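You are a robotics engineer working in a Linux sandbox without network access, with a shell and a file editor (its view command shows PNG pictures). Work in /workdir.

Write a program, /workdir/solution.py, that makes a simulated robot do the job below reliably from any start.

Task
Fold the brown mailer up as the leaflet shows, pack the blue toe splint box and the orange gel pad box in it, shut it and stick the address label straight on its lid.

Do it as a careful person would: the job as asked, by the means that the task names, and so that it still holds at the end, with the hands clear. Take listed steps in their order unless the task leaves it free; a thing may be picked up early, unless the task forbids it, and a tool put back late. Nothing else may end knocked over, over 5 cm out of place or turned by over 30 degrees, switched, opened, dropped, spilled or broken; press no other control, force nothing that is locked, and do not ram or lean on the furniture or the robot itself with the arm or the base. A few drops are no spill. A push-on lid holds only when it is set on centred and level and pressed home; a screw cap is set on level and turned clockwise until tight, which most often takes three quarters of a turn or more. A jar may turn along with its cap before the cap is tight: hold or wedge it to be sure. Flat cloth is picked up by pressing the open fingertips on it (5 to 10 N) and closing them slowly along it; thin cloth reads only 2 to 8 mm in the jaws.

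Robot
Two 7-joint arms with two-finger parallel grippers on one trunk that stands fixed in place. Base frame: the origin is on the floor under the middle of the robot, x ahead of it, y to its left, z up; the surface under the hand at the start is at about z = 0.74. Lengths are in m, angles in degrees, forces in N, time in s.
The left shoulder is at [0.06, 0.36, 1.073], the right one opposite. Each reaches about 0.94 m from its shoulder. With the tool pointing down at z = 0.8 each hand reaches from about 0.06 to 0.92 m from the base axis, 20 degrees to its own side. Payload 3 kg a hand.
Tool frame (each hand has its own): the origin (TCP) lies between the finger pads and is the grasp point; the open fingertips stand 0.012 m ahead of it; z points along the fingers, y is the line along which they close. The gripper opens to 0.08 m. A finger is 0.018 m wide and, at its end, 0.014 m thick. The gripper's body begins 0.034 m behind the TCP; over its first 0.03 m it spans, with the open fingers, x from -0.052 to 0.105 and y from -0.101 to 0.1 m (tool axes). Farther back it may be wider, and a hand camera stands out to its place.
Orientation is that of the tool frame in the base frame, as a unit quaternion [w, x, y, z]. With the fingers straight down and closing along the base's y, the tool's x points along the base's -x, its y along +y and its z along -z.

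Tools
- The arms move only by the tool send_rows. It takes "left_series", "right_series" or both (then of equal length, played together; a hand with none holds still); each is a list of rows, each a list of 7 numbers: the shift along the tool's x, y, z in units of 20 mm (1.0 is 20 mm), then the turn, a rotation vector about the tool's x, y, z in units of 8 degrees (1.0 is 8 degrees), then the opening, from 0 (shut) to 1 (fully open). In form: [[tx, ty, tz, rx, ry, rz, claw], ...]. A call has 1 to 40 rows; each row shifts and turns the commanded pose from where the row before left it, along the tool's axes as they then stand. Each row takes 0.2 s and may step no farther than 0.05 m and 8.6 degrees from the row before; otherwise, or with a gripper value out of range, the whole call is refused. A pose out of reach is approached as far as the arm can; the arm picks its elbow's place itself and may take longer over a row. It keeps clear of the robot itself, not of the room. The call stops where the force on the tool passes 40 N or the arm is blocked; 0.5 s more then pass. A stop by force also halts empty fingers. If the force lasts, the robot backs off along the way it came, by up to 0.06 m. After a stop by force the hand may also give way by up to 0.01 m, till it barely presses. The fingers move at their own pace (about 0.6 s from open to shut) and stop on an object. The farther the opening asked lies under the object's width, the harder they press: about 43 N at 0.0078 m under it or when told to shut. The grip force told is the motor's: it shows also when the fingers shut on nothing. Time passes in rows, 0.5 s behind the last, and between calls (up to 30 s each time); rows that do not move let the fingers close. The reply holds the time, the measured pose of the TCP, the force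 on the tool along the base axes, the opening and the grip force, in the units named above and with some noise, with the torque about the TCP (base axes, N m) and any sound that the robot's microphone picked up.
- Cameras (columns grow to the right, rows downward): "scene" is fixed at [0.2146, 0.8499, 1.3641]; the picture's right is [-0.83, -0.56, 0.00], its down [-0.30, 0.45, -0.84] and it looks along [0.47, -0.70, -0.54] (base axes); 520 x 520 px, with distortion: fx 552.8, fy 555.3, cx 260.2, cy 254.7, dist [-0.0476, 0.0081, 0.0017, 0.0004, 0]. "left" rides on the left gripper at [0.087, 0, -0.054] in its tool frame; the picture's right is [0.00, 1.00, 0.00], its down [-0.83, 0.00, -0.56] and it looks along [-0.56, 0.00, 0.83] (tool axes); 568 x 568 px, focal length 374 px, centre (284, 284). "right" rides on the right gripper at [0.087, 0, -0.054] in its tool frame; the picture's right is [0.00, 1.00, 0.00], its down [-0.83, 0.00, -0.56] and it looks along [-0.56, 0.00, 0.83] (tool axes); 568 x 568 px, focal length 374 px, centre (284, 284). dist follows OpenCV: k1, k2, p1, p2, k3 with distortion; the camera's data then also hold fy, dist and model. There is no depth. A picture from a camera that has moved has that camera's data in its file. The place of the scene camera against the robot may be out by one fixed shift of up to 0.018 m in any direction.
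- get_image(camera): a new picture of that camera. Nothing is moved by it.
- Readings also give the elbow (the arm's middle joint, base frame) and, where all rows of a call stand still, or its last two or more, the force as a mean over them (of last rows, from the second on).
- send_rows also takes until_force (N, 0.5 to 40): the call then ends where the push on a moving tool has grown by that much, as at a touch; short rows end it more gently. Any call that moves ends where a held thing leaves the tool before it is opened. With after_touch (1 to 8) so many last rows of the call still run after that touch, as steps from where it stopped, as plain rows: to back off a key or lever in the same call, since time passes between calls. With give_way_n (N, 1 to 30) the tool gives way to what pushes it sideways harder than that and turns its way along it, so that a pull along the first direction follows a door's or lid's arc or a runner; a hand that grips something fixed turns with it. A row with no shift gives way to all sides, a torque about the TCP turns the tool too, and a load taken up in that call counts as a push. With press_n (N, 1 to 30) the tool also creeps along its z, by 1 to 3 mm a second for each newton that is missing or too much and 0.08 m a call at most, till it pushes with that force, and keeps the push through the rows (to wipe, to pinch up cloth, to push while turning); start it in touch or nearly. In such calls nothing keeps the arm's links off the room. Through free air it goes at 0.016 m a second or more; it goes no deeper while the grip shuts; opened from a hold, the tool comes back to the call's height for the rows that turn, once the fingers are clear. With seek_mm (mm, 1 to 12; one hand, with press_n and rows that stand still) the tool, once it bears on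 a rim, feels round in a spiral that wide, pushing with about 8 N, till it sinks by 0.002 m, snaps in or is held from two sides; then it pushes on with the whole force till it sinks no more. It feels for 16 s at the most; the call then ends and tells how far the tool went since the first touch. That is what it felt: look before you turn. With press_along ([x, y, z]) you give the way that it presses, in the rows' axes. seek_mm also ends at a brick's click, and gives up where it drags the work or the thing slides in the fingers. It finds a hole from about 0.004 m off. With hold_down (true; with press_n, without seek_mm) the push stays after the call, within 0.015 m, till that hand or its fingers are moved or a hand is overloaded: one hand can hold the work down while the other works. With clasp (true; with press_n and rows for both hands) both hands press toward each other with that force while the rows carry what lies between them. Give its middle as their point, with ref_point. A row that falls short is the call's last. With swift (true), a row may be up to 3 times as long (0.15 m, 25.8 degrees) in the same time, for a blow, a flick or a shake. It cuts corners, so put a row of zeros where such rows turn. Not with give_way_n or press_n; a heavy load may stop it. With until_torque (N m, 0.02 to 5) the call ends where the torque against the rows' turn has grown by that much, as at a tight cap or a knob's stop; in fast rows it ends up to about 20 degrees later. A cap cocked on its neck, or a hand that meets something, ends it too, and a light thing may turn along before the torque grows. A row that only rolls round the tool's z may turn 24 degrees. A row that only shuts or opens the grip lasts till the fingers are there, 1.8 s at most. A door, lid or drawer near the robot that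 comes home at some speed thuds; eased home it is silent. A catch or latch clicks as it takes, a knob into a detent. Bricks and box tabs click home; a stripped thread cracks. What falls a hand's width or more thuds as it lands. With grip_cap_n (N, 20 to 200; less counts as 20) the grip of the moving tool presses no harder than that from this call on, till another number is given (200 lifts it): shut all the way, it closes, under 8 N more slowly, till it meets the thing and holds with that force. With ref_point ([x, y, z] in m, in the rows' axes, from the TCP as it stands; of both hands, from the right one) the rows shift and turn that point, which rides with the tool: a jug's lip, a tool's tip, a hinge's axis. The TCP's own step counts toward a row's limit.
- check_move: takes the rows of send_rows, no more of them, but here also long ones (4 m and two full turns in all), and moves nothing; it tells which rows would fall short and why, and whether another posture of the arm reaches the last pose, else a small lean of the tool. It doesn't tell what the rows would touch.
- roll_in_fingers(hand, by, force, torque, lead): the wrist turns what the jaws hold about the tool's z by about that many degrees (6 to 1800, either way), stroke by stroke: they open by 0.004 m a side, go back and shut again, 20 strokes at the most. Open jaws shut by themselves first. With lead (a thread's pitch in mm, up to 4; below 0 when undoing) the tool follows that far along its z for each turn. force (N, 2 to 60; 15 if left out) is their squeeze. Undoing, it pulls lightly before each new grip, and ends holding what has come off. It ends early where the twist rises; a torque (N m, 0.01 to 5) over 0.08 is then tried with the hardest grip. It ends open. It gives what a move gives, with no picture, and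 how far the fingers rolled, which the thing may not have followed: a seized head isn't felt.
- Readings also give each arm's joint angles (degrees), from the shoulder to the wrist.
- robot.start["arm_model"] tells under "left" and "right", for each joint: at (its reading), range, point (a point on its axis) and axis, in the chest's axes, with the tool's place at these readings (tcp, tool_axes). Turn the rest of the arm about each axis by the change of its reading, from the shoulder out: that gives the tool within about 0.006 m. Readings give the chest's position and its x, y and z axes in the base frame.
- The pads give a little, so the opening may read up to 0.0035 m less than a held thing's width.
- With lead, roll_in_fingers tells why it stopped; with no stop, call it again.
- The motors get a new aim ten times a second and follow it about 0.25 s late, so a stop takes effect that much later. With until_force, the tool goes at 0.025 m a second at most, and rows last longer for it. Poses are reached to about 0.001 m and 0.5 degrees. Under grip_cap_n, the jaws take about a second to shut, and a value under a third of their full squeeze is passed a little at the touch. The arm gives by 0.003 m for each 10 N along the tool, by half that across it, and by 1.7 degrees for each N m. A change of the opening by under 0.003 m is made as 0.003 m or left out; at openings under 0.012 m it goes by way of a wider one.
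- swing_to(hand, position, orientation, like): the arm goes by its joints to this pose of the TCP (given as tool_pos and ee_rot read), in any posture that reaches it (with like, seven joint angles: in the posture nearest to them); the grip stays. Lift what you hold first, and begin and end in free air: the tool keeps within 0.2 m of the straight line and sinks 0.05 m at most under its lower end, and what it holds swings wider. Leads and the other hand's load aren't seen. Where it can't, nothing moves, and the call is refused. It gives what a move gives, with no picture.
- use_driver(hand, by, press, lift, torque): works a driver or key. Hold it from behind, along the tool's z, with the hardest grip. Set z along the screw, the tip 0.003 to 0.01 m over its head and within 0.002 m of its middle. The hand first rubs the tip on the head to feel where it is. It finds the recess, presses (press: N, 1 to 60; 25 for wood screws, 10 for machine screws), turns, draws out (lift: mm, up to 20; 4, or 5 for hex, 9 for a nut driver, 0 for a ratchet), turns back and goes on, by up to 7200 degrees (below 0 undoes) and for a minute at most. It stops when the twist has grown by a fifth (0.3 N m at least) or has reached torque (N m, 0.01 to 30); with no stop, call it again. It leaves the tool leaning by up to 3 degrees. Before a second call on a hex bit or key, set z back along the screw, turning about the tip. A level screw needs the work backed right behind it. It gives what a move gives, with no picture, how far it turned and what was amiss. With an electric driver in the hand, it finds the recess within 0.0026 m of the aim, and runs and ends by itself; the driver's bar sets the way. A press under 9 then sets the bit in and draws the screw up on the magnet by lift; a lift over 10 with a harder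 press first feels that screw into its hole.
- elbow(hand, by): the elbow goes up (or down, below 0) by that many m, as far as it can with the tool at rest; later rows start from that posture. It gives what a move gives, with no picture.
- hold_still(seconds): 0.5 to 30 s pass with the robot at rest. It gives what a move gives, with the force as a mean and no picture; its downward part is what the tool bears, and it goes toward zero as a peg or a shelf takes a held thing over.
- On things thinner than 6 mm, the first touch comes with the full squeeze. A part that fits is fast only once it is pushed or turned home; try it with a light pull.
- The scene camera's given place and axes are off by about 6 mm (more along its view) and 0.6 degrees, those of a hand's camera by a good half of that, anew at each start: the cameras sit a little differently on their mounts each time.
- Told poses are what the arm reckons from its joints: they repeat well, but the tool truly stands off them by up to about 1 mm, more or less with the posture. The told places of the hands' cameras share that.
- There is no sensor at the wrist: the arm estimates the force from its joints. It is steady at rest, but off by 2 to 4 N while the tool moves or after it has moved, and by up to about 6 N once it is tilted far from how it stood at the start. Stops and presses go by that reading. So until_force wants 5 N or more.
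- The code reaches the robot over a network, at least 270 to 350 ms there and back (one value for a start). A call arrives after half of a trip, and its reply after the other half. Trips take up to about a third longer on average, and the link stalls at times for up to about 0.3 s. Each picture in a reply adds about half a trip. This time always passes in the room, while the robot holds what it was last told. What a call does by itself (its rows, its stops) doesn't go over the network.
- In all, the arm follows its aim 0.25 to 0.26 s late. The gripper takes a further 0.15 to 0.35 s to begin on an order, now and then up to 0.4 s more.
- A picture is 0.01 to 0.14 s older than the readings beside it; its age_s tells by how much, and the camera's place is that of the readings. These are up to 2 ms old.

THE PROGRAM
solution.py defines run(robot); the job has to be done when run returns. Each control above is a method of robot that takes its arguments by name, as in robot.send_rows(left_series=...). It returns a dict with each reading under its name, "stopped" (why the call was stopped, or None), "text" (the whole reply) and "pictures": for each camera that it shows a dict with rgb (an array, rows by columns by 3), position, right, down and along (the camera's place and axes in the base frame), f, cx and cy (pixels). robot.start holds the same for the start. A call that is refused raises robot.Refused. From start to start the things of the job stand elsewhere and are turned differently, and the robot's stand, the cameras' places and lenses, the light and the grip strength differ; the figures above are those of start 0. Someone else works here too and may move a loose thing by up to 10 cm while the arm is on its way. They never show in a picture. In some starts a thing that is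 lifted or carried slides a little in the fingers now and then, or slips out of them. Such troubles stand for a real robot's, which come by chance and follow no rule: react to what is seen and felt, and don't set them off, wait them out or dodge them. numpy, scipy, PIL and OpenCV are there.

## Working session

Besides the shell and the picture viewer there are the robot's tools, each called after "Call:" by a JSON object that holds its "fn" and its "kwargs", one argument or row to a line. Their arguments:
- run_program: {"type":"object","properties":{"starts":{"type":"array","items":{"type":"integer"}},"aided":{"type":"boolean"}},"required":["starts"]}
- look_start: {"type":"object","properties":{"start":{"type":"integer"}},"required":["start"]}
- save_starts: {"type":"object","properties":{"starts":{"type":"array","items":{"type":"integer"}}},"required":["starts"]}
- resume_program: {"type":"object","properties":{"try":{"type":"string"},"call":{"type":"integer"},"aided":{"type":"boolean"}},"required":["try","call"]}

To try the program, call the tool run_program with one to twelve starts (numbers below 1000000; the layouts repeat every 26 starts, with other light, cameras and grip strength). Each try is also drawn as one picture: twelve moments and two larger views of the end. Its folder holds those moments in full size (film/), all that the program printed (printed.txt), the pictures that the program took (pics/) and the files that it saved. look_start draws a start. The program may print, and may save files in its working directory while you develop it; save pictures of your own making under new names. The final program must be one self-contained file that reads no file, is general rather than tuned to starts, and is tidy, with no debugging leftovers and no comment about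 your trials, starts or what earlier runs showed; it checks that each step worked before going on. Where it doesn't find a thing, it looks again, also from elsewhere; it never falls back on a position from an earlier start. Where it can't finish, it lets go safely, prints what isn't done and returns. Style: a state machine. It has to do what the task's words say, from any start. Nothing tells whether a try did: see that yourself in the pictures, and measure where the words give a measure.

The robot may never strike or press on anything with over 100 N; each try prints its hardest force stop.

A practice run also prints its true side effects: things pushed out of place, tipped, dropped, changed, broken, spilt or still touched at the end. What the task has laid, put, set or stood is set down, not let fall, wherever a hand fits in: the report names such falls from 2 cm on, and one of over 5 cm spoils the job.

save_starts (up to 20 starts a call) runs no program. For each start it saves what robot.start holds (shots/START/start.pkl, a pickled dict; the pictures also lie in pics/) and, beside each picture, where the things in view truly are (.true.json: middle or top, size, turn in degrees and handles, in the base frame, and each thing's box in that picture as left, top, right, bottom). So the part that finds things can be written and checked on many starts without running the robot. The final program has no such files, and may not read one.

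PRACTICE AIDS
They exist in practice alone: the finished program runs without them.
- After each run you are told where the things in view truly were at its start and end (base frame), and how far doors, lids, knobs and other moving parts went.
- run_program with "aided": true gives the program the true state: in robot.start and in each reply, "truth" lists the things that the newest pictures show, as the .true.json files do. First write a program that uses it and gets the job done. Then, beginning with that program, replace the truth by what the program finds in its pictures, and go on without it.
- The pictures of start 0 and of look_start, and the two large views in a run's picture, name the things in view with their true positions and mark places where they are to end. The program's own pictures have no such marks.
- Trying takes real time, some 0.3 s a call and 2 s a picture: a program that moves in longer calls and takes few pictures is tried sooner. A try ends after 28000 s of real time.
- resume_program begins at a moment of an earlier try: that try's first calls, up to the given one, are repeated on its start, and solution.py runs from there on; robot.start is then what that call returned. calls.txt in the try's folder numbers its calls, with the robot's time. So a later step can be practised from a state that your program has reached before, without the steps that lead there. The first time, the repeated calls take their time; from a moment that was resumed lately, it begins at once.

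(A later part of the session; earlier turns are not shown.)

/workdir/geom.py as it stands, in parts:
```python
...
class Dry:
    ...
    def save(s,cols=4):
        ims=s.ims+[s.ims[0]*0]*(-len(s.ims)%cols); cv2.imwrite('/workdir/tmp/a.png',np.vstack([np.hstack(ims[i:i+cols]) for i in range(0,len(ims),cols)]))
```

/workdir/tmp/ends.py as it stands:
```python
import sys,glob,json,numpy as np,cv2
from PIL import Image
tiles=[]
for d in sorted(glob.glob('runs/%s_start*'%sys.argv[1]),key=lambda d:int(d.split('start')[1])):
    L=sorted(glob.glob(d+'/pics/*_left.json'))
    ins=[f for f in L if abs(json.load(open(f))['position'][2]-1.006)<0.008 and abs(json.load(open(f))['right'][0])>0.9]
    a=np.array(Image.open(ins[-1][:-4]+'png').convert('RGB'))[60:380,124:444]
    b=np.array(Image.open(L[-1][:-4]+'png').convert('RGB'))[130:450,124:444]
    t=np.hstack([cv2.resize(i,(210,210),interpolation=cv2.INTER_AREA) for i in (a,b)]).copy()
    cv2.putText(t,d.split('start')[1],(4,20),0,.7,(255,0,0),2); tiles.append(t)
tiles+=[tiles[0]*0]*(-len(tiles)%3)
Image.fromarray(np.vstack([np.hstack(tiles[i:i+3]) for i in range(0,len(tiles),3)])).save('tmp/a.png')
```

```bash
cd /workdir && ls runs | tail -15 && cat runs/114_start54904/printed.txt && tail -40 runs/114_start54904/calls.txt && ls runs/114_start54904 runs/114_start54904/pics | tail -40
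```

```text
111_start37791
112_start37791
113_start37791
114_start41626
114_start43083
114_start44438
114_start45586
114_start46835
114_start48553
114_start49750
114_start51313
114_start52302
114_start53811
114_start54904
114_start56205
Could not lay the label on the lid: a hand was stopped by force.
Could not press the label down: the label is not straight.
Could not press the label down: the label is not straight.
Could not press the label down: the label is not straight.
Could not press the label down: the label is not straight.
Not done: press the label down.
546 1169.5 s swing_to
547 1170.5 s send_rows
548 1170.8 s get_image
549 1171.3 s get_image
550 1172.3 s get_image
551 1172.8 s get_image
552 1176.7 s send_rows
553 1177.8 s send_rows
554 1179.6 s send_rows
555 1180.9 s send_rows
556 1182.1 s send_rows
557 1184.0 s send_rows
558 1185.0 s send_rows
559 1186.2 s send_rows
560 1187.5 s send_rows
561 1189.3 s send_rows
562 1190.4 s send_rows
563 1191.6 s send_rows
564 1192.9 s send_rows
565 1194.8 s send_rows
566 1195.8 s send_rows
567 1197.0 s send_rows
568 1198.3 s send_rows
569 1200.2 s send_rows
570 1201.4 s send_rows
571 1202.7 s send_rows
572 1203.9 s send_rows
573 1205.8 s send_rows
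574 1207.1 s send_rows
575 1208.1 s send_rows
576 1209.3 s send_rows
577 1210.6 s send_rows
578 1212.4 s send_rows
579 1213.7 s send_rows
580 1214.9 s send_rows
581 1217.0 s send_rows
582 1219.8 s swing_to
583 1220.9 s send_rows
584 1221.2 s get_image
585 1221.7 s get_image
470_right.json
470_right.png
478_left.json
478_left.png
495_left.json
495_left.png
496_right.json
496_right.png
499_left.json
499_left.png
500_right.json
500_right.png
532_left.json
532_left.png
533_right.json
533_right.png
534_left.json
534_left.png
535_right.json
535_right.png
565_left.json
565_left.png
566_right.json
566_right.png
567_left.json
567_left.png
568_right.json
568_right.png
602_left.json
602_left.png
603_right.json
603_right.png
604_left.json
604_left.png
605_right.json
605_right.png
639_left.json
639_left.png
640_right.json
640_right.png
```

```bash
cd /workdir && wc -l src/*.py && grep -n "^class \|^    def \|^def " src/4_job.py src/1_motion.py src/3_plan.py
```

```text
  407 src/1_motion.py
  434 src/2_vision.py
  272 src/3_plan.py
  741 src/4_job.py
 1854 total
src/4_job.py:5:class State(Enum):
src/4_job.py:27:def require(condition, trouble):
src/4_job.py:32:class Job:
src/4_job.py:36:    def __init__(self, robot):
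src/4_job.py:46:    def run(self):
src/4_job.py:58:    def step(self):
src/4_job.py:63:    def draw_clear(self):
src/4_job.py:85:    def views_from(self, height=250, **poses):
src/4_job.py:89:    def scan(self):
src/4_job.py:96:    def look(self, views):
src/4_job.py:101:    def retire(self, *hands):
src/4_job.py:109:    def watch(self):
src/4_job.py:118:    def has_moved(self, views):
src/4_job.py:127:    def confirm(self, hand):
src/4_job.py:130:    def require_angle(self, hinge, low, high):
src/4_job.py:134:    def headroom(self, *poses):
src/4_job.py:142:    def survey(self):
src/4_job.py:170:    def locate(self, name):
src/4_job.py:189:    def draw_near(self, name):
src/4_job.py:201:    def find(self, name):
src/4_job.py:204:    def pick(self, name):
src/4_job.py:217:    def carry(self, name, keys, step=20):
src/4_job.py:223:    def put_down(self, pose, height):
src/4_job.py:230:    def clear(self):
src/4_job.py:247:    def place(self, goal, slack=1):
src/4_job.py:257:    def drag(self, end, hand, u):
src/4_job.py:280:    def slide(self, hand, poses, frames):
src/4_job.py:288:    def approach(self, hand, keys):
src/4_job.py:293:    def pin(self, hand, pose, force, work):
src/4_job.py:303:    def crease(self, hand, hold, pose_at, length, deep, seconds, rest):
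src/4_job.py:318:    def wings(self):
src/4_job.py:331:    def tuck(self):
src/4_job.py:338:    def buckle(self, poses):
src/4_job.py:349:    def back_wall(self):
src/4_job.py:391:    def front_wall(self):
src/4_job.py:400:    def pinch(self, hand, what, thickness):
src/4_job.py:404:    def way_out(self, pinch):
src/4_job.py:407:    def let_go(self, hand):
src/4_job.py:412:    def hold(self, goal, work=None, lean=(0, 0)):
src/4_job.py:427:    def fold_ears(self, side):
src/4_job.py:448:    def left_ears(self):
src/4_job.py:452:    def right_ears(self):
src/4_job.py:456:    def roll_wall(self, side):
src/4_job.py:482:    def latch(self, hand, frame):
src/4_job.py:503:    def enclose(self, hand, pose):
src/4_job.py:511:    def bear_down(self, hand):
src/4_job.py:524:    def right_wall(self):
src/4_job.py:528:    def left_wall(self):
src/4_job.py:535:    def bring(self, goal):
src/4_job.py:545:    def packed(self, name, frame, under):
src/4_job.py:551:    def make_room(self):
src/4_job.py:561:    def lay_flat(self, name, frame):
src/4_job.py:577:    def pack(self, name, under):
src/4_job.py:598:    def pack_blue(self):
src/4_job.py:602:    def pack_orange(self):
src/4_job.py:606:    def shut(self):
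src/4_job.py:646:    def find_label(self):
src/4_job.py:658:    def label_on_lid(self):
src/4_job.py:664:    def take_label(self):
src/4_job.py:691:    def label(self):
src/4_job.py:724:    def dab(self):
src/4_job.py:740:def run(robot):
src/1_motion.py:28:class Setback(Exception):
src/1_motion.py:32:class OutOfReach(Setback):
src/1_motion.py:36:class Stopped(Setback):
src/1_motion.py:42:def other(hand):
src/1_motion.py:46:def turn(degrees):
src/1_motion.py:50:def wrap(angle, middle=0, period=360):
src/1_motion.py:54:def ray(angle):
src/1_motion.py:58:def oblong(u0, u1, v0, v1):
src/1_motion.py:62:class Pose:
src/1_motion.py:66:    def __init__(self, tip, spin, lean=(0, 0), gap=0):
src/1_motion.py:71:    def but(self, **changes):
src/1_motion.py:74:    def raised(self, mm):
src/1_motion.py:77:    def above(self, height):
src/1_motion.py:80:    def backed(self, mm):
src/1_motion.py:83:    def matches(self, pose):
src/1_motion.py:86:    def points(self, mm):
src/1_motion.py:90:    def height(self):
src/1_motion.py:94:def between(a, b, step=30, swing=8):
src/1_motion.py:103:def arc(pose_at, start, end, step=8):
src/1_motion.py:107:class Frame:
src/1_motion.py:110:    def __init__(self, centre, yaw, side=1):
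src/1_motion.py:114:    def at(self, u, v, w=0):
src/1_motion.py:117:    def of(self, point):
src/1_motion.py:120:    def sided(self, side):
src/1_motion.py:123:    def pose(self, tip, camera, lean=(0, 0), gap=0, contact=(0, 0, 0)):
src/1_motion.py:130:    def shifted(self, pose, u=0, v=0, w=0):
src/1_motion.py:140:def hand_balls(tcp, axes):
src/1_motion.py:144:def gap_between(a, b):
src/1_motion.py:149:def hand_gap(a, b):
src/1_motion.py:153:class Joints:
src/1_motion.py:156:    def __init__(self, start, hand):
src/1_motion.py:162:    def links(self, angles):
src/1_motion.py:171:    def solve(self, angles, pose):
src/1_motion.py:183:    def rough(self, pose, twist=0, roll=0, bend=50):
src/1_motion.py:190:    def plain(self, pose):
src/1_motion.py:194:    def courses(self, path):
src/1_motion.py:210:    def balls(self, way):
src/1_motion.py:223:class Arms:
src/1_motion.py:226:    def __init__(self, robot):
src/1_motion.py:236:    def measured(self, hand):
src/1_motion.py:247:    def force(self, hand):
src/1_motion.py:250:    def opening(self, hand):
src/1_motion.py:253:    def rows(self, hand, path):
src/1_motion.py:262:    def note(self, reply):
src/1_motion.py:266:    def send(self, paths, **options):
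src/1_motion.py:291:    def rejoin(self, hand, path):
src/1_motion.py:297:    def path(self, hand, keys, step=30, swing=8, start=None):
src/1_motion.py:303:    def move(self, hand, keys, step=30, swing=8, **options):
src/1_motion.py:306:    def routes(self, hand, goal, height):
src/1_motion.py:316:    def travel(self, height, **goals):
src/1_motion.py:332:    def angles(self, hand):
src/1_motion.py:335:    def swing(self, hand, pose, angles=None):
src/1_motion.py:351:    def courses(self, hand, keys):
src/1_motion.py:354:    def enter(self, hand, keys, work=None, after=()):
src/1_motion.py:370:    def release(self, tops):
src/1_motion.py:376:    def feel(self, hand, goal):
src/1_motion.py:381:    def press(self, hand, force, clearance):
src/1_motion.py:392:    def lift(self, hand, mm):
src/1_motion.py:399:    def grip(self, hand, gap, **options):
src/1_motion.py:402:    def wait(self, seconds):
src/3_plan.py:12:def clearance(state, size, points):
src/3_plan.py:18:def border(state, size):
src/3_plan.py:23:def depth_in(polygon, origin, points):
src/3_plan.py:29:def line_to(state):
src/3_plan.py:36:def glide(start, goal, step, swing, pivot=0):
src/3_plan.py:44:class Table:
src/3_plan.py:47:    def __init__(self, edge, left):
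src/3_plan.py:53:    def others(self, name=None):
src/3_plan.py:56:    def choose_lane(self):
src/3_plan.py:61:    def station(self, depth, yaw, side=1, right=0):
src/3_plan.py:64:    def in_the_way(self, name, state):
src/3_plan.py:67:    def parking(self, name, mailer):
src/3_plan.py:83:    def drag_risk(self, frames, rim):
src/3_plan.py:99:    def plan_drag(self, mailer, goal):
src/3_plan.py:133:def hands_of(frame):
src/3_plan.py:138:def flap_pose(frame, hinge, out, angle, radius, lean):
src/3_plan.py:144:def wing_pose(frame, angle, radius=44):
src/3_plan.py:149:def tuck_pose(frame, angle, radius=None):
src/3_plan.py:154:def front_pose(frame, angle, radius=48):
src/3_plan.py:158:def tuck_pinch(frame, end, slope, gap=0):
src/3_plan.py:163:def front_pinch(frame, lean, gap=0):
src/3_plan.py:168:def side_pinch(frame, gap=0):
src/3_plan.py:172:def ear_paths(frame, ear):
src/3_plan.py:180:def roll_paths(frame, sprung):
src/3_plan.py:184:    def back(u, v, w):
src/3_plan.py:189:    def pad(u, w, lean=38, gap=60):
src/3_plan.py:192:    def raised(angle):
src/3_plan.py:206:def wall_pose(frame, w, gap, u=90):
src/3_plan.py:211:def lid_pose(frame, slope, lean, gap):
src/3_plan.py:217:def straddle_pose(frame, slope, bend, radius=34):
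src/3_plan.py:226:def grasp_pose(state, gap):
src/3_plan.py:231:def hover_pose(state):
src/3_plan.py:237:def packing_pose(frame, u, v, w, lean=0):
src/3_plan.py:241:def tab_pose(frame, camera, v, w, gap=0):
src/3_plan.py:246:def taking_paths(label, skew, camera):
src/3_plan.py:253:def laying_paths(mailer, skew, camera, grip=(0, -LABEL_GRIP)):
src/3_plan.py:260:def dab_pose(frame, v, w):
src/3_plan.py:264:def lookout(hand, spot, away=0.22):
src/3_plan.py:270:def overhead(spot, height, back=0.0, spin=0):
```

```bash
cd /workdir && cat src/1_motion.py
```

```text
"""Folds a roll-end mailer, packs two small boxes in it, shuts it and labels its lid.

Places in the base frame are in m. Places in the frame of a thing (u, v, w) are in mm;
the mailer's u runs along its front wall, its v toward the lid and its w up from the table.
A flat flap can only be lifted where it overhangs the table, so the mailer is turned from
step to step to bring the next flap over the front edge.
"""
import itertools
from contextlib import suppress
from enum import Enum
from functools import partial

import cv2
import numpy as np
from scipy.ndimage import map_coordinates
from scipy.optimize import least_squares
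from scipy.spatial.distance import cdist
from scipy.spatial.transform import Rotation

TABLE = 0.74
HANDS = ('left', 'right')
OUTWARD = {'left': 1, 'right': -1}
SHOULDER = {'left': np.array([0.06, 0.36]), 'right': np.array([0.06, -0.36])}
SPIN_MID = {'left': -60, 'right': 60}       # middle of the range in which each wrist turns
UP = np.array([0, 0, 1.0])


class Setback(Exception):
    """A step did not work out and is to be tried again."""


class OutOfReach(Setback):
    """The arm could not take a pose."""


class Stopped(Setback):
    """The robot stopped a hand because of the force on it."""


# ---------------------------------------------------------------- geometry

def other(hand):
    return HANDS[hand == 'left']


def turn(degrees):
    return Rotation.from_rotvec(np.radians(degrees)).as_matrix()


def wrap(angle, middle=0, period=360):
    return (angle - middle + period / 2) % period - period / 2 + middle


def ray(angle):
    return np.array([np.cos(np.radians(angle)), np.sin(np.radians(angle))])


def oblong(u0, u1, v0, v1):
    return [(u0, v0), (u1, v0), (u1, v1), (u0, v1)]


class Pose:
    """A hand: the point between its fingertips, its spin about the vertical (0 with the camera
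    toward the robot), its lean (degrees toward x and y) and the gap of its fingers (mm)."""

    def __init__(self, tip, spin, lean=(0, 0), gap=0):
        self.tip, self.spin, self.lean, self.gap = np.array(tip, float), spin, np.array(lean, float), gap
        self.axes = turn([-lean[1], lean[0], 0]) @ turn([0, 0, spin]) @ np.diag([-1.0, 1, -1])
        self.tcp = self.tip - 0.012 * self.axes[:, 2]

    def but(self, **changes):
        return Pose(**{'tip': self.tip, 'spin': self.spin, 'lean': self.lean, 'gap': self.gap, **changes})

    def raised(self, mm):
        return self.but(tip=self.tip + UP * mm / 1000)

    def above(self, height):
        return self.raised(max(0, height - self.height))

    def backed(self, mm):
        return self.but(tip=self.tip - self.axes[:, 2] * mm / 1000)

    def matches(self, pose):
        return np.linalg.norm(self.tip - pose.tip) < 0.003 and abs(self.axes - pose.axes).max() < 0.02

    def points(self, mm):
        return self.tcp + np.asarray(mm) @ self.axes.T / 1000

    @property
    def height(self):
        return (self.tip[2] - TABLE) * 1000


def between(a, b, step=30, swing=8):
    """Poses from a (left out) to b, at most step mm and swing degrees apart."""
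    angle = np.hypot(b.spin - a.spin, np.linalg.norm(b.lean - a.lean))
    count = max(1, int(np.ceil(max(np.linalg.norm(b.tip - a.tip) * 1000 / step, angle / swing))))
    return [Pose(a.tip + (b.tip - a.tip) * k, a.spin + (b.spin - a.spin) * k,
                 a.lean + (b.lean - a.lean) * k, a.gap + (b.gap - a.gap) * k)
            for k in np.arange(1, count + 1) / count]


def arc(pose_at, start, end, step=8):
    return [pose_at(a) for a in np.linspace(start, end, max(1, int(np.ceil(abs(end - start) / step))) + 1)[1:]]


class Frame:
    """The frame of a thing on the table; with side -1 its u is mirrored."""

    def __init__(self, centre, yaw, side=1):
        self.centre, self.yaw, self.side = np.array([centre[0], centre[1], TABLE]), yaw, side
        self.axes = turn([0, 0, yaw]) @ np.diag([side, 1.0, 1])

    def at(self, u, v, w=0):
        return self.centre + self.axes @ np.array([u, v, w]) / 1000

    def of(self, point):
        return (point - self.centre) @ self.axes * 1000

    def sided(self, side):
        return Frame(self.centre, self.yaw, side)

    def pose(self, tip, camera, lean=(0, 0), gap=0, contact=(0, 0, 0)):
        """camera: the direction in which the hand's camera stands out;
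        contact: the point of the fingers (tool axes, from their tips) that is put at tip."""
        x = self.axes[:2, :2] @ ray(camera)
        pose = Pose(self.at(*tip), np.degrees(np.arctan2(-x[1], -x[0])), self.axes[:2, :2] @ np.array(lean, float), gap)
        return pose.but(tip=pose.tip - pose.axes @ (np.array(contact) * [1, self.side, 1]) / 1000)

    def shifted(self, pose, u=0, v=0, w=0):
        return pose.but(tip=pose.tip + self.at(u, v, w) - self.centre)


# The hand as balls (x, y, z, radius in tool axes): body, camera, cable block, wrist and fingers.
HAND_BALLS = np.array([(0, y, z, 30) for y in range(-81, 82, 27) for z in (-56, -82)]
                      + [(95, 0, -66, 26), (55, 0, -83, 16), (-41, 0, -63, 26), (0, 58, -132, 38)]
                      + [(0, 0, z, 50) for z in range(-260, -129, 43)] + [(0, 0, -12, 26)], float)


def hand_balls(tcp, axes):
    return np.c_[tcp * 1000 + HAND_BALLS[:, :3] @ axes.T, HAND_BALLS[:, 3]]


def gap_between(a, b):
    """The gap (mm) between two sets of balls."""
    return (cdist(a[:, :3], b[:, :3]) - a[:, 3, None] - b[:, 3]).min()


def hand_gap(a, b):
    return gap_between(hand_balls(a.tcp, a.axes), hand_balls(b.tcp, b.axes))


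class Joints:
    """The joints of an arm (degrees). The robot follows rows with as little motion of them as it can."""

    def __init__(self, start, hand):
        model, chest = start['arm_model'][hand], np.array(start['chest axes'])
        self.hand, self.zero, self.range = hand, np.array(model['at']), np.array(model['range'])
        self.points = np.array([*model['point'], model['tcp']]) @ chest + start['chest position']
        self.axes, self.tool = np.array(model['axis']) @ chest, (np.array(model['tool_axes']) @ chest).T

    def links(self, angles):
        """The points of the joints and the TCP, the joints' axes and the tool's axes."""
        rotation, points, axes = np.eye(3), [self.points[0]], []
        for i, bend in enumerate(turn(self.axes * (angles - self.zero)[:, None])):
            axes.append(rotation @ self.axes[i])
            rotation = rotation @ bend
            points.append(points[-1] + rotation @ (self.points[i + 1] - self.points[i]))
        return np.array(points), np.array(axes), rotation @ self.tool

    def solve(self, angles, pose):
        """The posture for pose that the arm comes to from angles; None if there is none."""
        for _ in range(25):
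            points, axes, tool = self.links(angles)
            error = np.r_[pose.tcp - points[7], 0.3 * Rotation.from_matrix(pose.axes @ tool.T).as_rotvec()]
            if np.linalg.norm(error) < 5e-4:
                return angles
            rates = np.c_[np.cross(axes, points[7] - points[:7]), 0.3 * axes]
            step = np.degrees(rates @ np.linalg.solve(rates.T @ rates + 1e-4 * np.eye(6), error))
            angles = np.clip(angles + step * min(1, 12 / abs(step).max()), *self.range.T)
        return None

    def rough(self, pose, twist=0, roll=0, bend=50):
        """A first guess of the posture for pose, by the twist of the upper arm and the roll and bend of the wrist."""
        ahead, aside = pose.tcp[:2] - SHOULDER[self.hand]
        bearing = np.degrees(np.arctan2(-OUTWARD[self.hand] * aside, ahead))
        spin = OUTWARD[self.hand] * wrap(pose.spin, SPIN_MID[self.hand])
        return np.array([bearing - 0.8 * twist, 35 - pose.height / 7, twist, 130, roll, bend, bearing + spin - roll])

    def plain(self, pose):
        angles = self.solve(self.rough(pose), pose)
        return self.rough(pose) if angles is None else angles

    def courses(self, path):
        """The postures along a path from each way of taking its first pose, with a merit: a course
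        is the better the farther it keeps from the joints' ends and the less it twists and whips."""
        courses = []
        for twist, wrist in itertools.product(range(-60, 73, 12), ((0, 30), (90, 25), (-90, 25), (0, -15))):
            way = [self.solve(self.rough(path[0], twist, *wrist), path[0])]
            if way[0] is None or abs(way[0][2]) > 70 or any(abs(way[0] - known[0]).max() < 7 for _, known in courses):
                continue
            while len(way) <= len(path) and way[-1] is not None:
                way.append(self.solve(way[-1], path[len(way) - 1]))
            way = np.array([angles for angles in way if angles is not None])
            slack = min((way - self.range[:, 0]).min(), (self.range[:, 1] - way).min(), 15)
            whip = max(abs(np.diff(way, axis=0)).max(), 12) - 12
            courses.append((slack - whip - abs(way[0, 2]) / 6 - 50 * (len(path) + 1 - len(way)), way))
        return courses

    def balls(self, way):
        """The room that the forearm with the wrist takes in these postures, and that of the hand."""
        arm, hand = [], []
        for points, axes, tool in map(self.links, way):
            elbow, wrist, flange = points[3], points[4], points[7] - 0.207 * tool[:, 2]
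            centres = [*np.linspace(elbow, wrist, 7)[:6], wrist + 0.03 * axes[5], wrist - 0.03 * axes[5], flange]
            arm.append(np.c_[np.array(centres) * 1000, [75] * 5 + [60] * 3 + [52]])
            hand.append(hand_balls(points[7], tool))
        return np.vstack(arm), np.vstack(hand)


# ---------------------------------------------------------------- motion

class Arms:
    """Moves the hands along lists of poses and keeps track of where they were sent."""

    def __init__(self, robot):
        self.robot, self.reply = robot, robot.start
        self.bearing = set()        # hands that press on the work and must keep their aim
        self.clenched = set()       # hands whose fingers stay shut whatever their poses say
        self.heard = ''
        self.joints = {hand: Joints(robot.start, hand) for hand in HANDS}
        self.aim = {}
        for hand in HANDS:
            self.aim[hand] = self.measured(hand)

    def measured(self, hand):
        w, x, y, z = self.reply[hand + '_ee_rot']
        axes = Rotation.from_quat([x, y, z, w]).as_matrix()
        back = -axes[:, 2]
        tilt = max(np.hypot(back[0], back[1]), 1e-9)
        lean = back[:2] / tilt * np.degrees(np.arctan2(tilt, back[2]))
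        camera = turn([lean[1], -lean[0], 0]) @ axes[:, 0]
        aim = self.aim.get(hand)
        spin = wrap(np.degrees(np.arctan2(-camera[1], -camera[0])), aim.spin if aim else SPIN_MID[hand])
        return Pose(self.reply[hand + '_tool_pos'] - 0.012 * back, spin, lean, aim.gap if aim else self.opening(hand))

    def force(self, hand):
        return np.array(self.reply[hand + '_force'])

    def opening(self, hand):
        return self.reply[hand + '_opening'] * 1000

    def rows(self, hand, path):
        rows = []
        for a, b in zip([self.aim[hand]] + path, path):
            shift = a.axes.T @ (b.tcp - a.tcp) / 0.02
            swing = np.degrees(Rotation.from_matrix(a.axes.T @ b.axes).as_rotvec()) / 8
            claw = 0 if hand in self.clenched else np.clip(b.gap / 80, 0, 1)
            rows.append([float(x) for x in (*shift, *swing, claw)])
        return rows

    def note(self, reply):
        self.reply = reply
        self.heard += str(reply.get('heard', ''))

    def send(self, paths, **options):
        """Plays the paths together. Returns False if until_force ended them early."""
        paths = {**{hand: [self.aim[hand]] for hand in self.bearing}, **paths}
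        count = max(map(len, paths.values()))
        paths = {hand: path + path[-1:] * (count - len(path)) for hand, path in paths.items()}
        while count:
            part = {hand: path[:40] for hand, path in paths.items()}
            self.note(self.robot.send_rows(**{h + '_series': self.rows(h, p) for h, p in part.items()}, **options))
            short, stopped = any('reach' in key for key in self.reply), self.reply['stopped']
            for hand in part:
                self.aim[hand] = part[hand][-1]
                if short or stopped:
                    self.aim[hand] = self.measured(hand)
            if short:
                raise OutOfReach('a pose was out of reach')
            if stopped and 'left the tool' in stopped:
                return self.send({h: self.rejoin(h, p) for h, p in paths.items()}, **options)
            if stopped and ('limit' in stopped or 'until_force' not in options):
                raise Stopped('a hand was stopped by force')
            if stopped:
                return False
            paths = {hand: path[40:] for hand, path in paths.items()}
            count = max(0, count - 40)
        return True

    def rejoin(self, hand, path):
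        """What is left of an interrupted path."""
        aim = self.aim[hand]
        nearest = int(np.argmin([np.linalg.norm(p.tip - aim.tip) + 1e-3 * abs(p.spin - aim.spin) for p in path]))
        return between(aim, path[nearest], 10) + path[nearest + 1:]

    def path(self, hand, keys, step=30, swing=8, start=None):
        path = [start or self.aim[hand]]
        for key in keys if isinstance(keys, list) else [keys]:
            path += between(path[-1], key.but(spin=wrap(key.spin, path[-1].spin)), step, swing)
        return path[1:]

    def move(self, hand, keys, step=30, swing=8, **options):
        return self.send({hand: self.path(hand, keys, step, swing)}, **options)

    def routes(self, hand, goal, height):
        """Ways up to height, across and down: turning on the way, at its end, or at its start."""
        start, goal = self.aim[hand], goal.but(spin=wrap(goal.spin, SPIN_MID[hand]))
        a, b = start.above(height), goal.above(height)
        rise = between(start, a, 35) if a.height > start.height + 0.1 else []
        sink = between(b, goal, 25) if b.height > goal.height + 0.1 else []
        turning = [a.but(tip=b.tip), b.but(tip=a.tip)]
        return [rise + across + sink for across in
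                [between(a, b, 40)] + [between(a, via, 40) + between(via, b, 40) for via in turning]]

    def travel(self, height, **goals):
        """Takes one hand or both to their goals by the quickest ways that keep them apart."""
        self.bearing -= set(goals)
        ways = [self.routes(h, goals[h], height) if h in goals else [[self.aim[h]]] for h in HANDS]
        plans = []
        for left, right in itertools.product(*ways):
            plans += [(left, right), ([self.aim['left']] * len(right) + left, right),
                      (left, [self.aim['right']] * len(left) + right)][:3 if len(goals) == 2 else 1]
        enough = min(25, hand_gap(*self.aim.values()) - 2, hand_gap(ways[0][0][-1], ways[1][0][-1]) - 2)

        def merit(plan):
            count = max(map(len, plan))
            gap = min(hand_gap(*(path[min(i, len(path) - 1)] for path in plan)) for i in range(count))
            return min(gap, enough), -count
        self.send({hand: path for hand, path in zip(HANDS, max(plans, key=merit)) if hand in goals})

    def angles(self, hand):
        return np.array(self.reply[hand + '_joint angles'])

    def swing(self, hand, pose, angles=None):
        """Goes through free air by the joints, to pose in the posture nearest to angles, or in the plain one."""
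        if angles is None:
            angles = self.joints[hand].plain(pose)
        if self.aim[hand].matches(pose) and abs(self.angles(hand) - angles).max() < 15:
            return
        try:
            self.note(self.robot.swing_to(hand=hand, position=pose.tcp.tolist(), like=angles.tolist(),
                                          orientation=np.roll(Rotation.from_matrix(pose.axes).as_quat(), 1).tolist()))
        except self.robot.Refused:
            return self.travel(0, **{hand: pose})
        self.aim[hand] = pose.but(spin=wrap(pose.spin, SPIN_MID[hand]), gap=self.aim[hand].gap)
        self.aim[hand] = self.measured(hand)
        if self.reply['stopped']:
            raise Stopped('the %s arm was stopped' % hand)

    def courses(self, hand, keys):
        return self.joints[hand].courses(keys[:1] + self.path(hand, keys[1:], 25, 8, keys[0]))

    def enter(self, hand, keys, work=None, after=()):
        """Swings the hand to the first of the keys, in a posture from which it can follow them and those after.
        The posture leaves the arms most room along the keys or, if the other hand has work ahead, during that."""
        def merit(pair):
            (own, _, (arm, fist)), (theirs, (other_arm, other_fist)) = pair
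            room = min(gap_between(arm, np.vstack([other_arm, other_fist])), gap_between(fist, other_arm))
            return own + theirs + min(room, 70)
        partner, last = other(hand), len(self.path(hand, keys[1:], 25, 8, keys[0]))
        ours = [(own, way[0], self.joints[hand].balls(way[last::-2][:1 if work else None]))
                for own, way in self.courses(hand, [*keys, *after])]
        others = [(own, self.joints[partner].balls(way[::-2]))
                  for own, way in (self.courses(partner, work) if work else [(0, [self.angles(partner)])])]
        if not (ours and others):
            raise OutOfReach('the work is out of reach')
        self.swing(hand, keys[0], max(itertools.product(ours, others), key=merit)[0][1])

    def release(self, tops):
        """Raises the hands to these poses and opens them."""
        self.bearing -= set(tops)
        if any(self.aim[hand].gap < 80 or not self.aim[hand].matches(top) for hand, top in tops.items()):
            self.send({hand: self.path(hand, [top, top.but(gap=80)]) for hand, top in tops.items()})

    def feel(self, hand, goal):
        """Goes slowly to a goal that should be free."""
        if not self.move(hand, goal, 5, until_force=12):
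            raise Setback('the %s hand met something' % hand)

    def press(self, hand, force, clearance):
        """Bears down on the surface that lies clearance mm under the fingertips; the arm gives 1 mm for 3 N."""
        idle = self.force(hand)[2]
        self.bearing.add(hand)
        self.move(hand, self.aim[hand].raised(-clearance - force / 3), 2.5)
        for _ in range(4):
            missing = force - (self.force(hand)[2] - idle)
            if abs(missing) < 3:
                break
            self.move(hand, self.aim[hand].raised(-missing / 3), 2.5)

    def lift(self, hand, mm):
        self.bearing.discard(hand)
        self.move(hand, [self.aim[hand].raised(12), self.aim[hand].raised(mm)], 20)
        actual = self.measured(hand)
        if np.linalg.norm(actual.tip - self.aim[hand].tip) > 0.0012:
            self.aim[hand] = actual

    def grip(self, hand, gap, **options):
        self.send({hand: [self.aim[hand].but(gap=gap)]}, **options)

    def wait(self, seconds):
        self.note(self.robot.hold_still(seconds=seconds))
        if self.reply['stopped']:
            self.aim = {hand: self.measured(hand) for hand in HANDS}
            raise Stopped('a hand was overloaded at rest')
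```

```bash
cd /workdir && sed -n 1,141p src/4_job.py; echo ......; sed -n 600,741p src/4_job.py; sed -n 236,272p src/3_plan.py
```

```text
# ---------------------------------------------------------------- the job

class State(Enum):
    SURVEY = 'find the things'
    CLEAR = 'move the two boxes out of the way'
    WINGS = 'crease the wings of the lid'
    TUCK = 'crease the tuck flap'
    BACK_WALL = 'raise the back wall'
    FRONT_WALL = 'raise the front wall'
    LEFT_EARS = 'fold the left ears in'
    RIGHT_EARS = 'fold the right ears in'
    RIGHT_WALL = 'roll the right wall in'
    LEFT_WALL = 'roll the left wall in'
    PACK_BLUE = 'pack the toe splint box'
    PACK_ORANGE = 'pack the gel pad box'
    SHUT = 'shut the lid'
    LABEL = 'lay the label on the lid'
    DAB = 'press the label down'
    DONE = 'done'


TRIES = 4


def require(condition, trouble):
    if not condition:
        raise Setback(trouble)


class Job:
    """Each state looks, acts and checks, and returns the next one. After a Setback the hands
    are drawn clear and the state begins anew."""

    def __init__(self, robot):
        self.arms = Arms(robot)
        self.eyes = Eyes(self.arms)
        self.state, self.tries = State.SURVEY, 0
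        self.table = self.mailer = None
        self.folding = {}           # the angles expected of the hinges that have been worked on since the last look
        self.taken_at = None        # the pose at which the left hand took the box that it carries
        self.aside = 0              # how far the mailer has been slid away from a box that lay too near it
        self.label_grasp = None     # the skew and the camera's side with which the right hand took the label

    def run(self):
        while self.state is not State.DONE and self.tries < TRIES:
            try:
                self.step()
            except (Setback, self.arms.robot.Refused) as trouble:
                print('Could not %s: %s.' % (self.state.value, trouble))
                self.tries += 1
                self.draw_clear()
        states = list(State)
        undone = [state.value for state in states[states.index(self.state):-1]]
        print('Not done: %s.' % '; '.join(undone) if undone else 'The mailer is packed, shut and labelled.')

    def step(self):
        if self.tries and self.table:
            self.watch()
        self.state, self.tries = getattr(self, self.state.name.lower())(), 0

    def draw_clear(self):
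        """Sets down what is carried, opens the fingers and draws both hands back and then up."""
        arms = self.arms
        arms.bearing.clear()
        if self.tries == TRIES:
            arms.clenched.clear()
        hands = sorted(HANDS, key=lambda hand: (arms.opening(hand) < 7, -arms.aim[hand].height))
        for rise, hand in itertools.product((False, True), hands):
            try:
                if hand == 'left' and self.taken_at:
                    self.put_down(self.taken_at, self.headroom())
                arms.aim[hand] = arms.measured(hand)
                if arms.aim[hand].height < 195 and rise:
                    arms.move(hand, arms.aim[hand].above(200), 20)
                elif arms.aim[hand].height < 195:
                    arms.grip(hand, max(arms.opening(hand), 30), grip_cap_n=200)
                    arms.move(hand, arms.aim[hand].backed(60), 12)
            except (Setback, arms.robot.Refused) as trouble:
                print('The %s hand is not clear: %s.' % (hand, trouble))

    # ------------------------------------------------------------ looking

    def views_from(self, height=250, **poses):
        self.arms.travel(height, **poses)
        return self.eyes.views(list(poses))

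    def scan(self):
        """Four views of the whole table, from other places at each new try."""
        dx, dy = 0.05 * ray(130 * self.tries) * bool(self.tries)
        return [view for x, left, right, spin in ((0.45, 0.35, -0.2, 0), (0.6, 0.33, -0.15, 60)) for view in
                self.views_from(left=overhead((x + dx, left + dy), 270, spin=spin),
                                right=overhead((x + dx, right + dy), 270, spin=-spin))]

    def look(self, views):
        found = track_mailer(views, self.mailer, self.folding)
        require(found, 'the mailer is not in sight')
        self.mailer, self.folding = found, {}

    def retire(self, *hands):
        """Takes these hands, or both, to the places from which they watch the mailer."""
        arms = self.arms
        goals = {hand: lookout(hand, frame_of(self.mailer).at(0, PIVOT)) for hand in hands or HANDS}
        arms.release({hand: arms.aim[hand].above(self.headroom(arms.aim[hand], goal)) for hand, goal in goals.items()})
        for hand, goal in goals.items():
            arms.swing(hand, goal)

    def watch(self):
        """Looks at the mailer with both hands, if need be a second time from farther apart."""
        self.retire()
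        views = self.eyes.views()
        try:
            self.look(views)
        except Setback:
            self.look(views + self.scan())

    def has_moved(self, views):
        """Whether somebody has moved the mailer; if so, its new place is noted."""
        found = track_mailer(views, self.mailer, {})
        require(found, 'the mailer is not in sight')
        moved = apart(found, self.mailer) > 10 or abs(found['yaw'] - self.mailer['yaw']) > 4
        if moved:
            self.mailer = found
        return moved

    def confirm(self, hand):
        require(not self.has_moved(self.eyes.views([hand])), 'the mailer has moved')

    def require_angle(self, hinge, low, high):
        name = hinge if isinstance(hinge, str) else hinge[0]
        require(low <= self.mailer[hinge] <= high, 'the %s stands at %.0f degrees' % (name, self.mailer[hinge]))

    def headroom(self, *poses):
        """A height at which the fingertips pass over the feeder and the mailer, or over its parts along these poses."""
        corners = np.vstack(MAILER.solids(self.mailer))
        if poses:
            line = np.linspace(poses[0].tip, poses[-1].tip, 12)
            corners = corners[cdist(corners[:, :2], line[:, :2]).min(1) < 0.15]
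        return max(120, (corners[:, 2].max(initial=0) - TABLE) * 1000 + 45)

......
        return State.PACK_ORANGE

    def pack_orange(self):
        self.pack('orange', CARD + GOODS['blue'][2])
        return State.SHUT

    def shut(self):
        """The left hand raises the lid and bends the tuck flap between its fingers, so that the flap
        goes in behind the front wall. The right hand holds the mailer till the lid is upright."""
        arms, slope, bent = self.arms, 90 + self.mailer['lid'], self.mailer['tuck'] - 5
        wide_open = slope < 90
        frame = self.bring(self.table.station(125, 0, -1)) if wide_open else frame_of(self.mailer, -1)
        pinch, first = side_pinch(frame, 24), straddle_pose(frame, slope, bent)
        come = self.approach('left', [first.backed(110), first.backed(35)])
        bend = [first] + [straddle_pose(frame, max(raised, min(slope, 128)), max(folded, bent)) for raised, folded in (
            (42, 52), (58, 57), (72, 62), (84, 72), (90, 88), (92, 104), (94, 126))]
        lower = [straddle_pose(frame, *key) for key in (
            (110, 126), (124, 126), (136, 126), (146, 124), (152, 122, 32), (157, 118, 29), (162, 112, 25))
            if key[0] > min(slope, 128)]
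        close = [lid_pose(frame, *key) for key in ((163, -14, 64), (167, -6, 66), (173, 4, 66), (180, 8, 66))]
        self.retire()
        if wide_open:
            arms.enter('right', self.approach('right', [pinch.backed(70), pinch]), come + bend, [pinch.backed(100)])
            arms.move('right', [pinch.backed(70), pinch.backed(45)])
            self.confirm('left')
            arms.feel('right', pinch)
            self.pinch('right', 'the side wall', 9)
        arms.enter('left', come + bend, after=lower + close)
        arms.move('left', come)
        self.folding = {'lid': 90, 'tuck': 90}
        arms.move('left', bend, 8)
        arms.wait(5 + 5 * self.tries)
        if wide_open:
            arms.grip('right', 20)
            arms.move('right', [pinch.backed(30), pinch.backed(100)], 25)
            arms.swing('right', lookout('right', frame.centre, 0.28))
        arms.move('left', lower, 5)
        arms.move('left', close, 4)
        arms.move('left', arms.aim['left'].raised(-6), 2)
        arms.wait(10)
        arms.move('left', arms.aim['left'].raised(30), 5)
        self.mailer.update({('wing', side): 90 for side in (1, -1)})
        self.watch()
        self.require_angle('lid', 84, 100)
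        return State.LABEL

    def find_label(self):
        table = self.table
        for back, spin in ((0.03, 0), (0.05, 40), (0.05, -40)):
            spot = frame_of(table.things['feeder']).at(0, -LABEL_OUT)
            views = self.views_from(200, right=overhead(spot, 200, back, spin))
            table.things['feeder'] = find_feeder(views, table.bounds) or find_feeder(self.scan()[1::2], table.bounds)
            require(table.things['feeder'], 'the feeder is not in sight')
            label = find_label(views, table.things['feeder'])
            if label:
                return frame_of(label)
        return None

    def label_on_lid(self):
        self.retire()
        views = self.eyes.views()
        self.look(views)
        return label_over_lid(views, frame_of(self.mailer), LID_HINGE[1])

    def take_label(self):
        """Takes the label in the way that the arm can follow best. The fingers then stay shut on it
        through any setback, since it would dangle from an open one."""
        arms, label = self.arms, self.find_label()

        def laying(grasp):
            return sum(laying_paths(frame_of(self.mailer), *grasp), [])

        def keys(grasp):
            return sum(taking_paths(label, *grasp), []) + laying(grasp)

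        def merit(grasp):
            return max([own for own, _ in arms.courses('right', keys(grasp))], default=-np.inf) - abs(grasp[0]) / 5
        if not label:
            require(self.label_grasp, 'there is no label on the feeder')
            arms.enter('right', laying(self.label_grasp))
            return
        self.label_grasp = grasp = max(itertools.product((0, 15, -15, 30, -30), (0, 180)), key=merit)
        reach, peel = taking_paths(label, *grasp)
        arms.clenched.clear()
        arms.enter('right', keys(grasp))
        arms.move('right', reach[:2], 20)
        arms.feel('right', reach[2])
        arms.move('right', peel[:1] * 4 + peel[1:3], 4)
        arms.clenched.add('right')
        arms.move('right', peel[3])

    def label(self):
        """Sees how the label sits in the fingers, lays its far end on the lid and holds that while they let go."""
        if self.tries and self.label_on_lid():
            return State.DAB
        self.take_label()
        arms, (skew, camera) = self.arms, self.label_grasp
        for _ in range(TRIES):
            frame = frame_of(self.mailer)
            hover, _, _ = laying_paths(frame, skew, camera)
            arms.move('right', hover)
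            arms.enter('left', [lookout('left', frame.centre, 0.06 + 0.03 * self.tries),
                                dab_pose(frame, 60, 90), dab_pose(frame, 30, 70)])
            views = self.eyes.views(['left'])
            if not track_mailer(views, self.mailer, {}):
                self.retire('left')
                views = self.eyes.views(['left'])
            if not self.has_moved(views):
                break
        held = Frame(hover[1].tip, frame.yaw)
        seen = label_over_lid(views, Frame(held.at(0, LABEL_GRIP), frame.yaw), hover[1].height, -32, skew)
        require(seen, 'the label is not seen in the fingers')
        label = frame_of(seen)
        _, lower, leave = laying_paths(frame, skew + frame.yaw - label.yaw, camera, label.of(held.centre))
        arms.move('right', [lower[0].raised(12), lower[0]], 12)
        arms.clenched.clear()
        arms.move('right', lower[1:], 3)
        arms.move('left', [dab_pose(frame, 90, 150), dab_pose(frame, 60, 90), dab_pose(frame, 34, 70)], 15)
        arms.press('left', 9, 6)
        arms.move('right', leave[:4], 3)
        arms.move('right', leave[4:])
        arms.lift('left', 15)
        return State.DAB

    def dab(self):
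        arms, frame = self.arms, frame_of(self.mailer)
        arms.travel(70, left=dab_pose(frame, 32, 75))
        for v in range(32, -41, -12):
            arms.move('left', dab_pose(frame, v, 70), 10)
            arms.press('left', 12, 7)
            arms.lift('left', 14)
        self.retire('left')
        arms.move('right', arms.aim['right'].above(240))
        label = self.label_on_lid()
        require(label, 'the label is not seen on the lid')
        require(apart(label, self.mailer) < 15, 'the label is not in the middle of the lid')
        require(abs(label['yaw'] - self.mailer['yaw']) < 4, 'the label is not straight')
        return State.DONE


def run(robot):
    Job(robot).run()

def packing_pose(frame, u, v, w, lean=0):
    return frame.pose((u, v, w), 180, (0, lean))


def tab_pose(frame, camera, v, w, gap=0):
    """The hand leaning far toward -v, with the tip of its lower finger at (0, v, w)."""
    return frame.pose((0, *((v, w) + gap / 2 * ray(60))), camera, (0, -60), gap)


def taking_paths(label, skew, camera):
    """Poses that get the fingers round the label's free end, askew to it by skew, and peel it off the feeder."""
    pose = partial(tab_pose, Frame(label.at(0, -LABEL_GRIP), label.yaw + skew), camera)
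    return ([pose(-42, 170, 30), pose(-32, 70, 30), pose(-5, 65, 30)],
            [pose(0, 84), pose(-2, 95), pose(-12, 120), pose(-42, 190)])


def laying_paths(mailer, skew, camera, grip=(0, -LABEL_GRIP)):
    """Poses that bring the label, pinched at grip, over the lid, lay it down and slip the fingers off it."""
    pose = partial(tab_pose, Frame(mailer.at(grip[0], grip[1] + 5), mailer.yaw + skew), camera)
    return ([pose(7, 190), pose(7, 120)], [pose(7, 108), pose(7, 99), pose(3, 89), pose(-0.5, 79)],
            [pose(v, w, 24) for v, w in ((-0.5, 79), (-6, 79), (-12, 79), (-26, 79), (-51, 85), (-101, 150))])


def dab_pose(frame, v, w):
    return frame.pose((0, v, w), 90, (0, 25), 0, (9, 0, 0))


def lookout(hand, spot, away=0.22):
    """A pose from which the hand's camera looks across spot from its own side."""
    tip = np.clip(spot[0], 0.48, 0.62), spot[1] + OUTWARD[hand] * away, TABLE + 0.27
    return Pose(tip, -90 * OUTWARD[hand], gap=80)


def overhead(spot, height, back=0.0, spin=0):
    """A pose above spot, drawn back toward the side of the camera."""
    return Pose((*(spot[:2] - back * ray(spin)), TABLE + height / 1000), spin, gap=80)
```

```bash
cd /workdir && ls runs/114_start54904; sed -n 385,450p runs/114_start54904/calls.txt; ls runs/114_start54904/pics | grep png | tail -45 | tr '\n' ' '; cat tmp/attach.py; tail -30 runs/113_start37791/solution.py
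```

```text
calls.txt
film
film.png
pics
printed.txt
solution.py
385 883.3 s get_image
386 885.6 s send_rows
387 887.5 s send_rows
388 891.8 s send_rows
389 893.0 s swing_to
390 894.4 s send_rows
391 896.8 s send_rows
392 899.5 s send_rows
393 902.3 s swing_to
394 902.6 s get_image
395 903.1 s get_image
396 906.9 s swing_to
397 908.5 s send_rows
398 908.9 s get_image
399 911.9 s send_rows
400 913.8 s send_rows
401 916.4 s swing_to
402 918.4 s send_rows
403 926.2 s send_rows
404 932.0 s hold_still
405 933.4 s send_rows
406 935.3 s send_rows
407 938.2 s swing_to
408 943.7 s send_rows
409 946.2 s send_rows
410 947.8 s send_rows
411 958.7 s hold_still
412 960.9 s send_rows
413 963.0 s send_rows
414 966.8 s swing_to
415 968.1 s swing_to
416 968.5 s get_image
417 969.0 s get_image
418 972.9 s send_rows
419 973.2 s get_image
420 980.7 s swing_to
421 983.0 s send_rows
422 985.0 s send_rows
423 988.9 s send_rows
424 990.3 s send_rows
425 995.2 s send_rows
426 997.5 s swing_to
427 997.9 s get_image
428 1000.0 s send_rows
429 1003.3 s send_rows
430 1007.3 s send_rows
431 1009.0 s send_rows
432 1010.1 s send_rows
433 1011.3 s send_rows
434 1012.7 s send_rows
435 1014.7 s send_rows
436 1016.2 s send_rows
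437 1018.2 s send_rows
438 1020.0 s send_rows
439 1021.6 s send_rows
440 1023.7 s send_rows
441 1025.8 s swing_to
442 1028.1 s swing_to
443 1028.5 s get_image
444 1029.1 s get_image
445 1030.7 s swing_to
446 1031.8 s swing_to
447 1032.1 s get_image
448 1032.6 s get_image
449 1035.6 s send_rows
450 1036.7 s send_rows
274_left.png 275_right.png 278_right.png 341_left.png 342_right.png 346_left.png 382_left.png 383_right.png 386_left.png 395_left.png 396_right.png 398_left.png 401_left.png 407_right.png 413_left.png 415_left.png 418_left.png 423_right.png 430_left.png 434_left.png 443_left.png 444_right.png 447_left.png 467_left.png 468_right.png 470_right.png 478_left.png 495_left.png 496_right.png 499_left.png 500_right.png 532_left.png 533_right.png 534_left.png 535_right.png 565_left.png 566_right.png 567_left.png 568_right.png 602_left.png 603_right.png 604_left.png 605_right.png 639_left.png 640_right.png import sys; sys.path.insert(0,'/workdir')
import prog as P, dev, numpy as np, pickle
def attach(robot,layout,mailer,edge,lane,state):
    """a Job at a moment of a plain try"""
    st={**robot.start,'arm_model':robot.start.get('arm_model') or pickle.load(open('/workdir/shots/%d/start.pkl'%layout,'rb'))['arm_model']}
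    class Bot:
        start=st; Refused=robot.Refused
        def __getattr__(s,n): return getattr(robot,n)
    R=dev.Proxy(Bot()); dev.install(R); J=P.Job(R); R.job=J
    J.table=P.Table(edge,.7); J.table.lane=lane; J.mailer=mailer; J.state=P.State[state]
    return R,J
import sys; sys.path.insert(0,'/workdir/tmp')
from attach import *
def run(robot):
    m={'x':526,'y':95,'yaw':0,'back':90,'lid':90,'tuck':90,'front':90}
    for s in (1,-1): m.update({(k,s):90 for k in ('wing','front ear','back ear','outer','top','inner')})
    R,J=attach(robot,13,m,.400,.1,'LABEL'); a=J.arms
    J.table.things={'feeder':{'x':664,'y':-429,'yaw':-66}}
    J.watch()
    # try 0: the fingers miss the label; try 1: a setback while it is held; try 2: pinched again
    taking=P.taking_paths
    P.taking_paths=lambda *x:[[p.raised(45 if J.tries==0 else 0) for p in part] for part in taking(*x)]
    over=P.label_over_lid
    def over2(views,*x):
        r=over(views,*x)
        if len(x)>2 and J.tries==1: raise P.Setback('forced for the test')
        return r
    P.label_over_lid=over2
    J.run()
```

```bash
cd /workdir && cat > solution.py <<'EOF'
import cv2
def run(robot):
    print(robot.start.get('text'))
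    for c in ('scene','left','right'):
        r=robot.get_image(camera=c)
        cv2.imwrite('p_%s.png'%c, r['pictures'][c]['rgb'][:,:,::-1])
EOF
python3 tmp/ends.py 114; python3 - <<'EOF'
from PIL import Image
d='/workdir/runs/114_start54904/pics/'
n=['467_left','468_right','470_right','478_left','495_left','496_right']
im=Image.new('RGB',(568*3,568*2))
for i,k in enumerate(n): im.paste(Image.open(d+k+'.png'),(568*(i%3),568*(i//3)))
im.save('/workdir/tmp/b.png')
EOF
```

```text
(no output)
```

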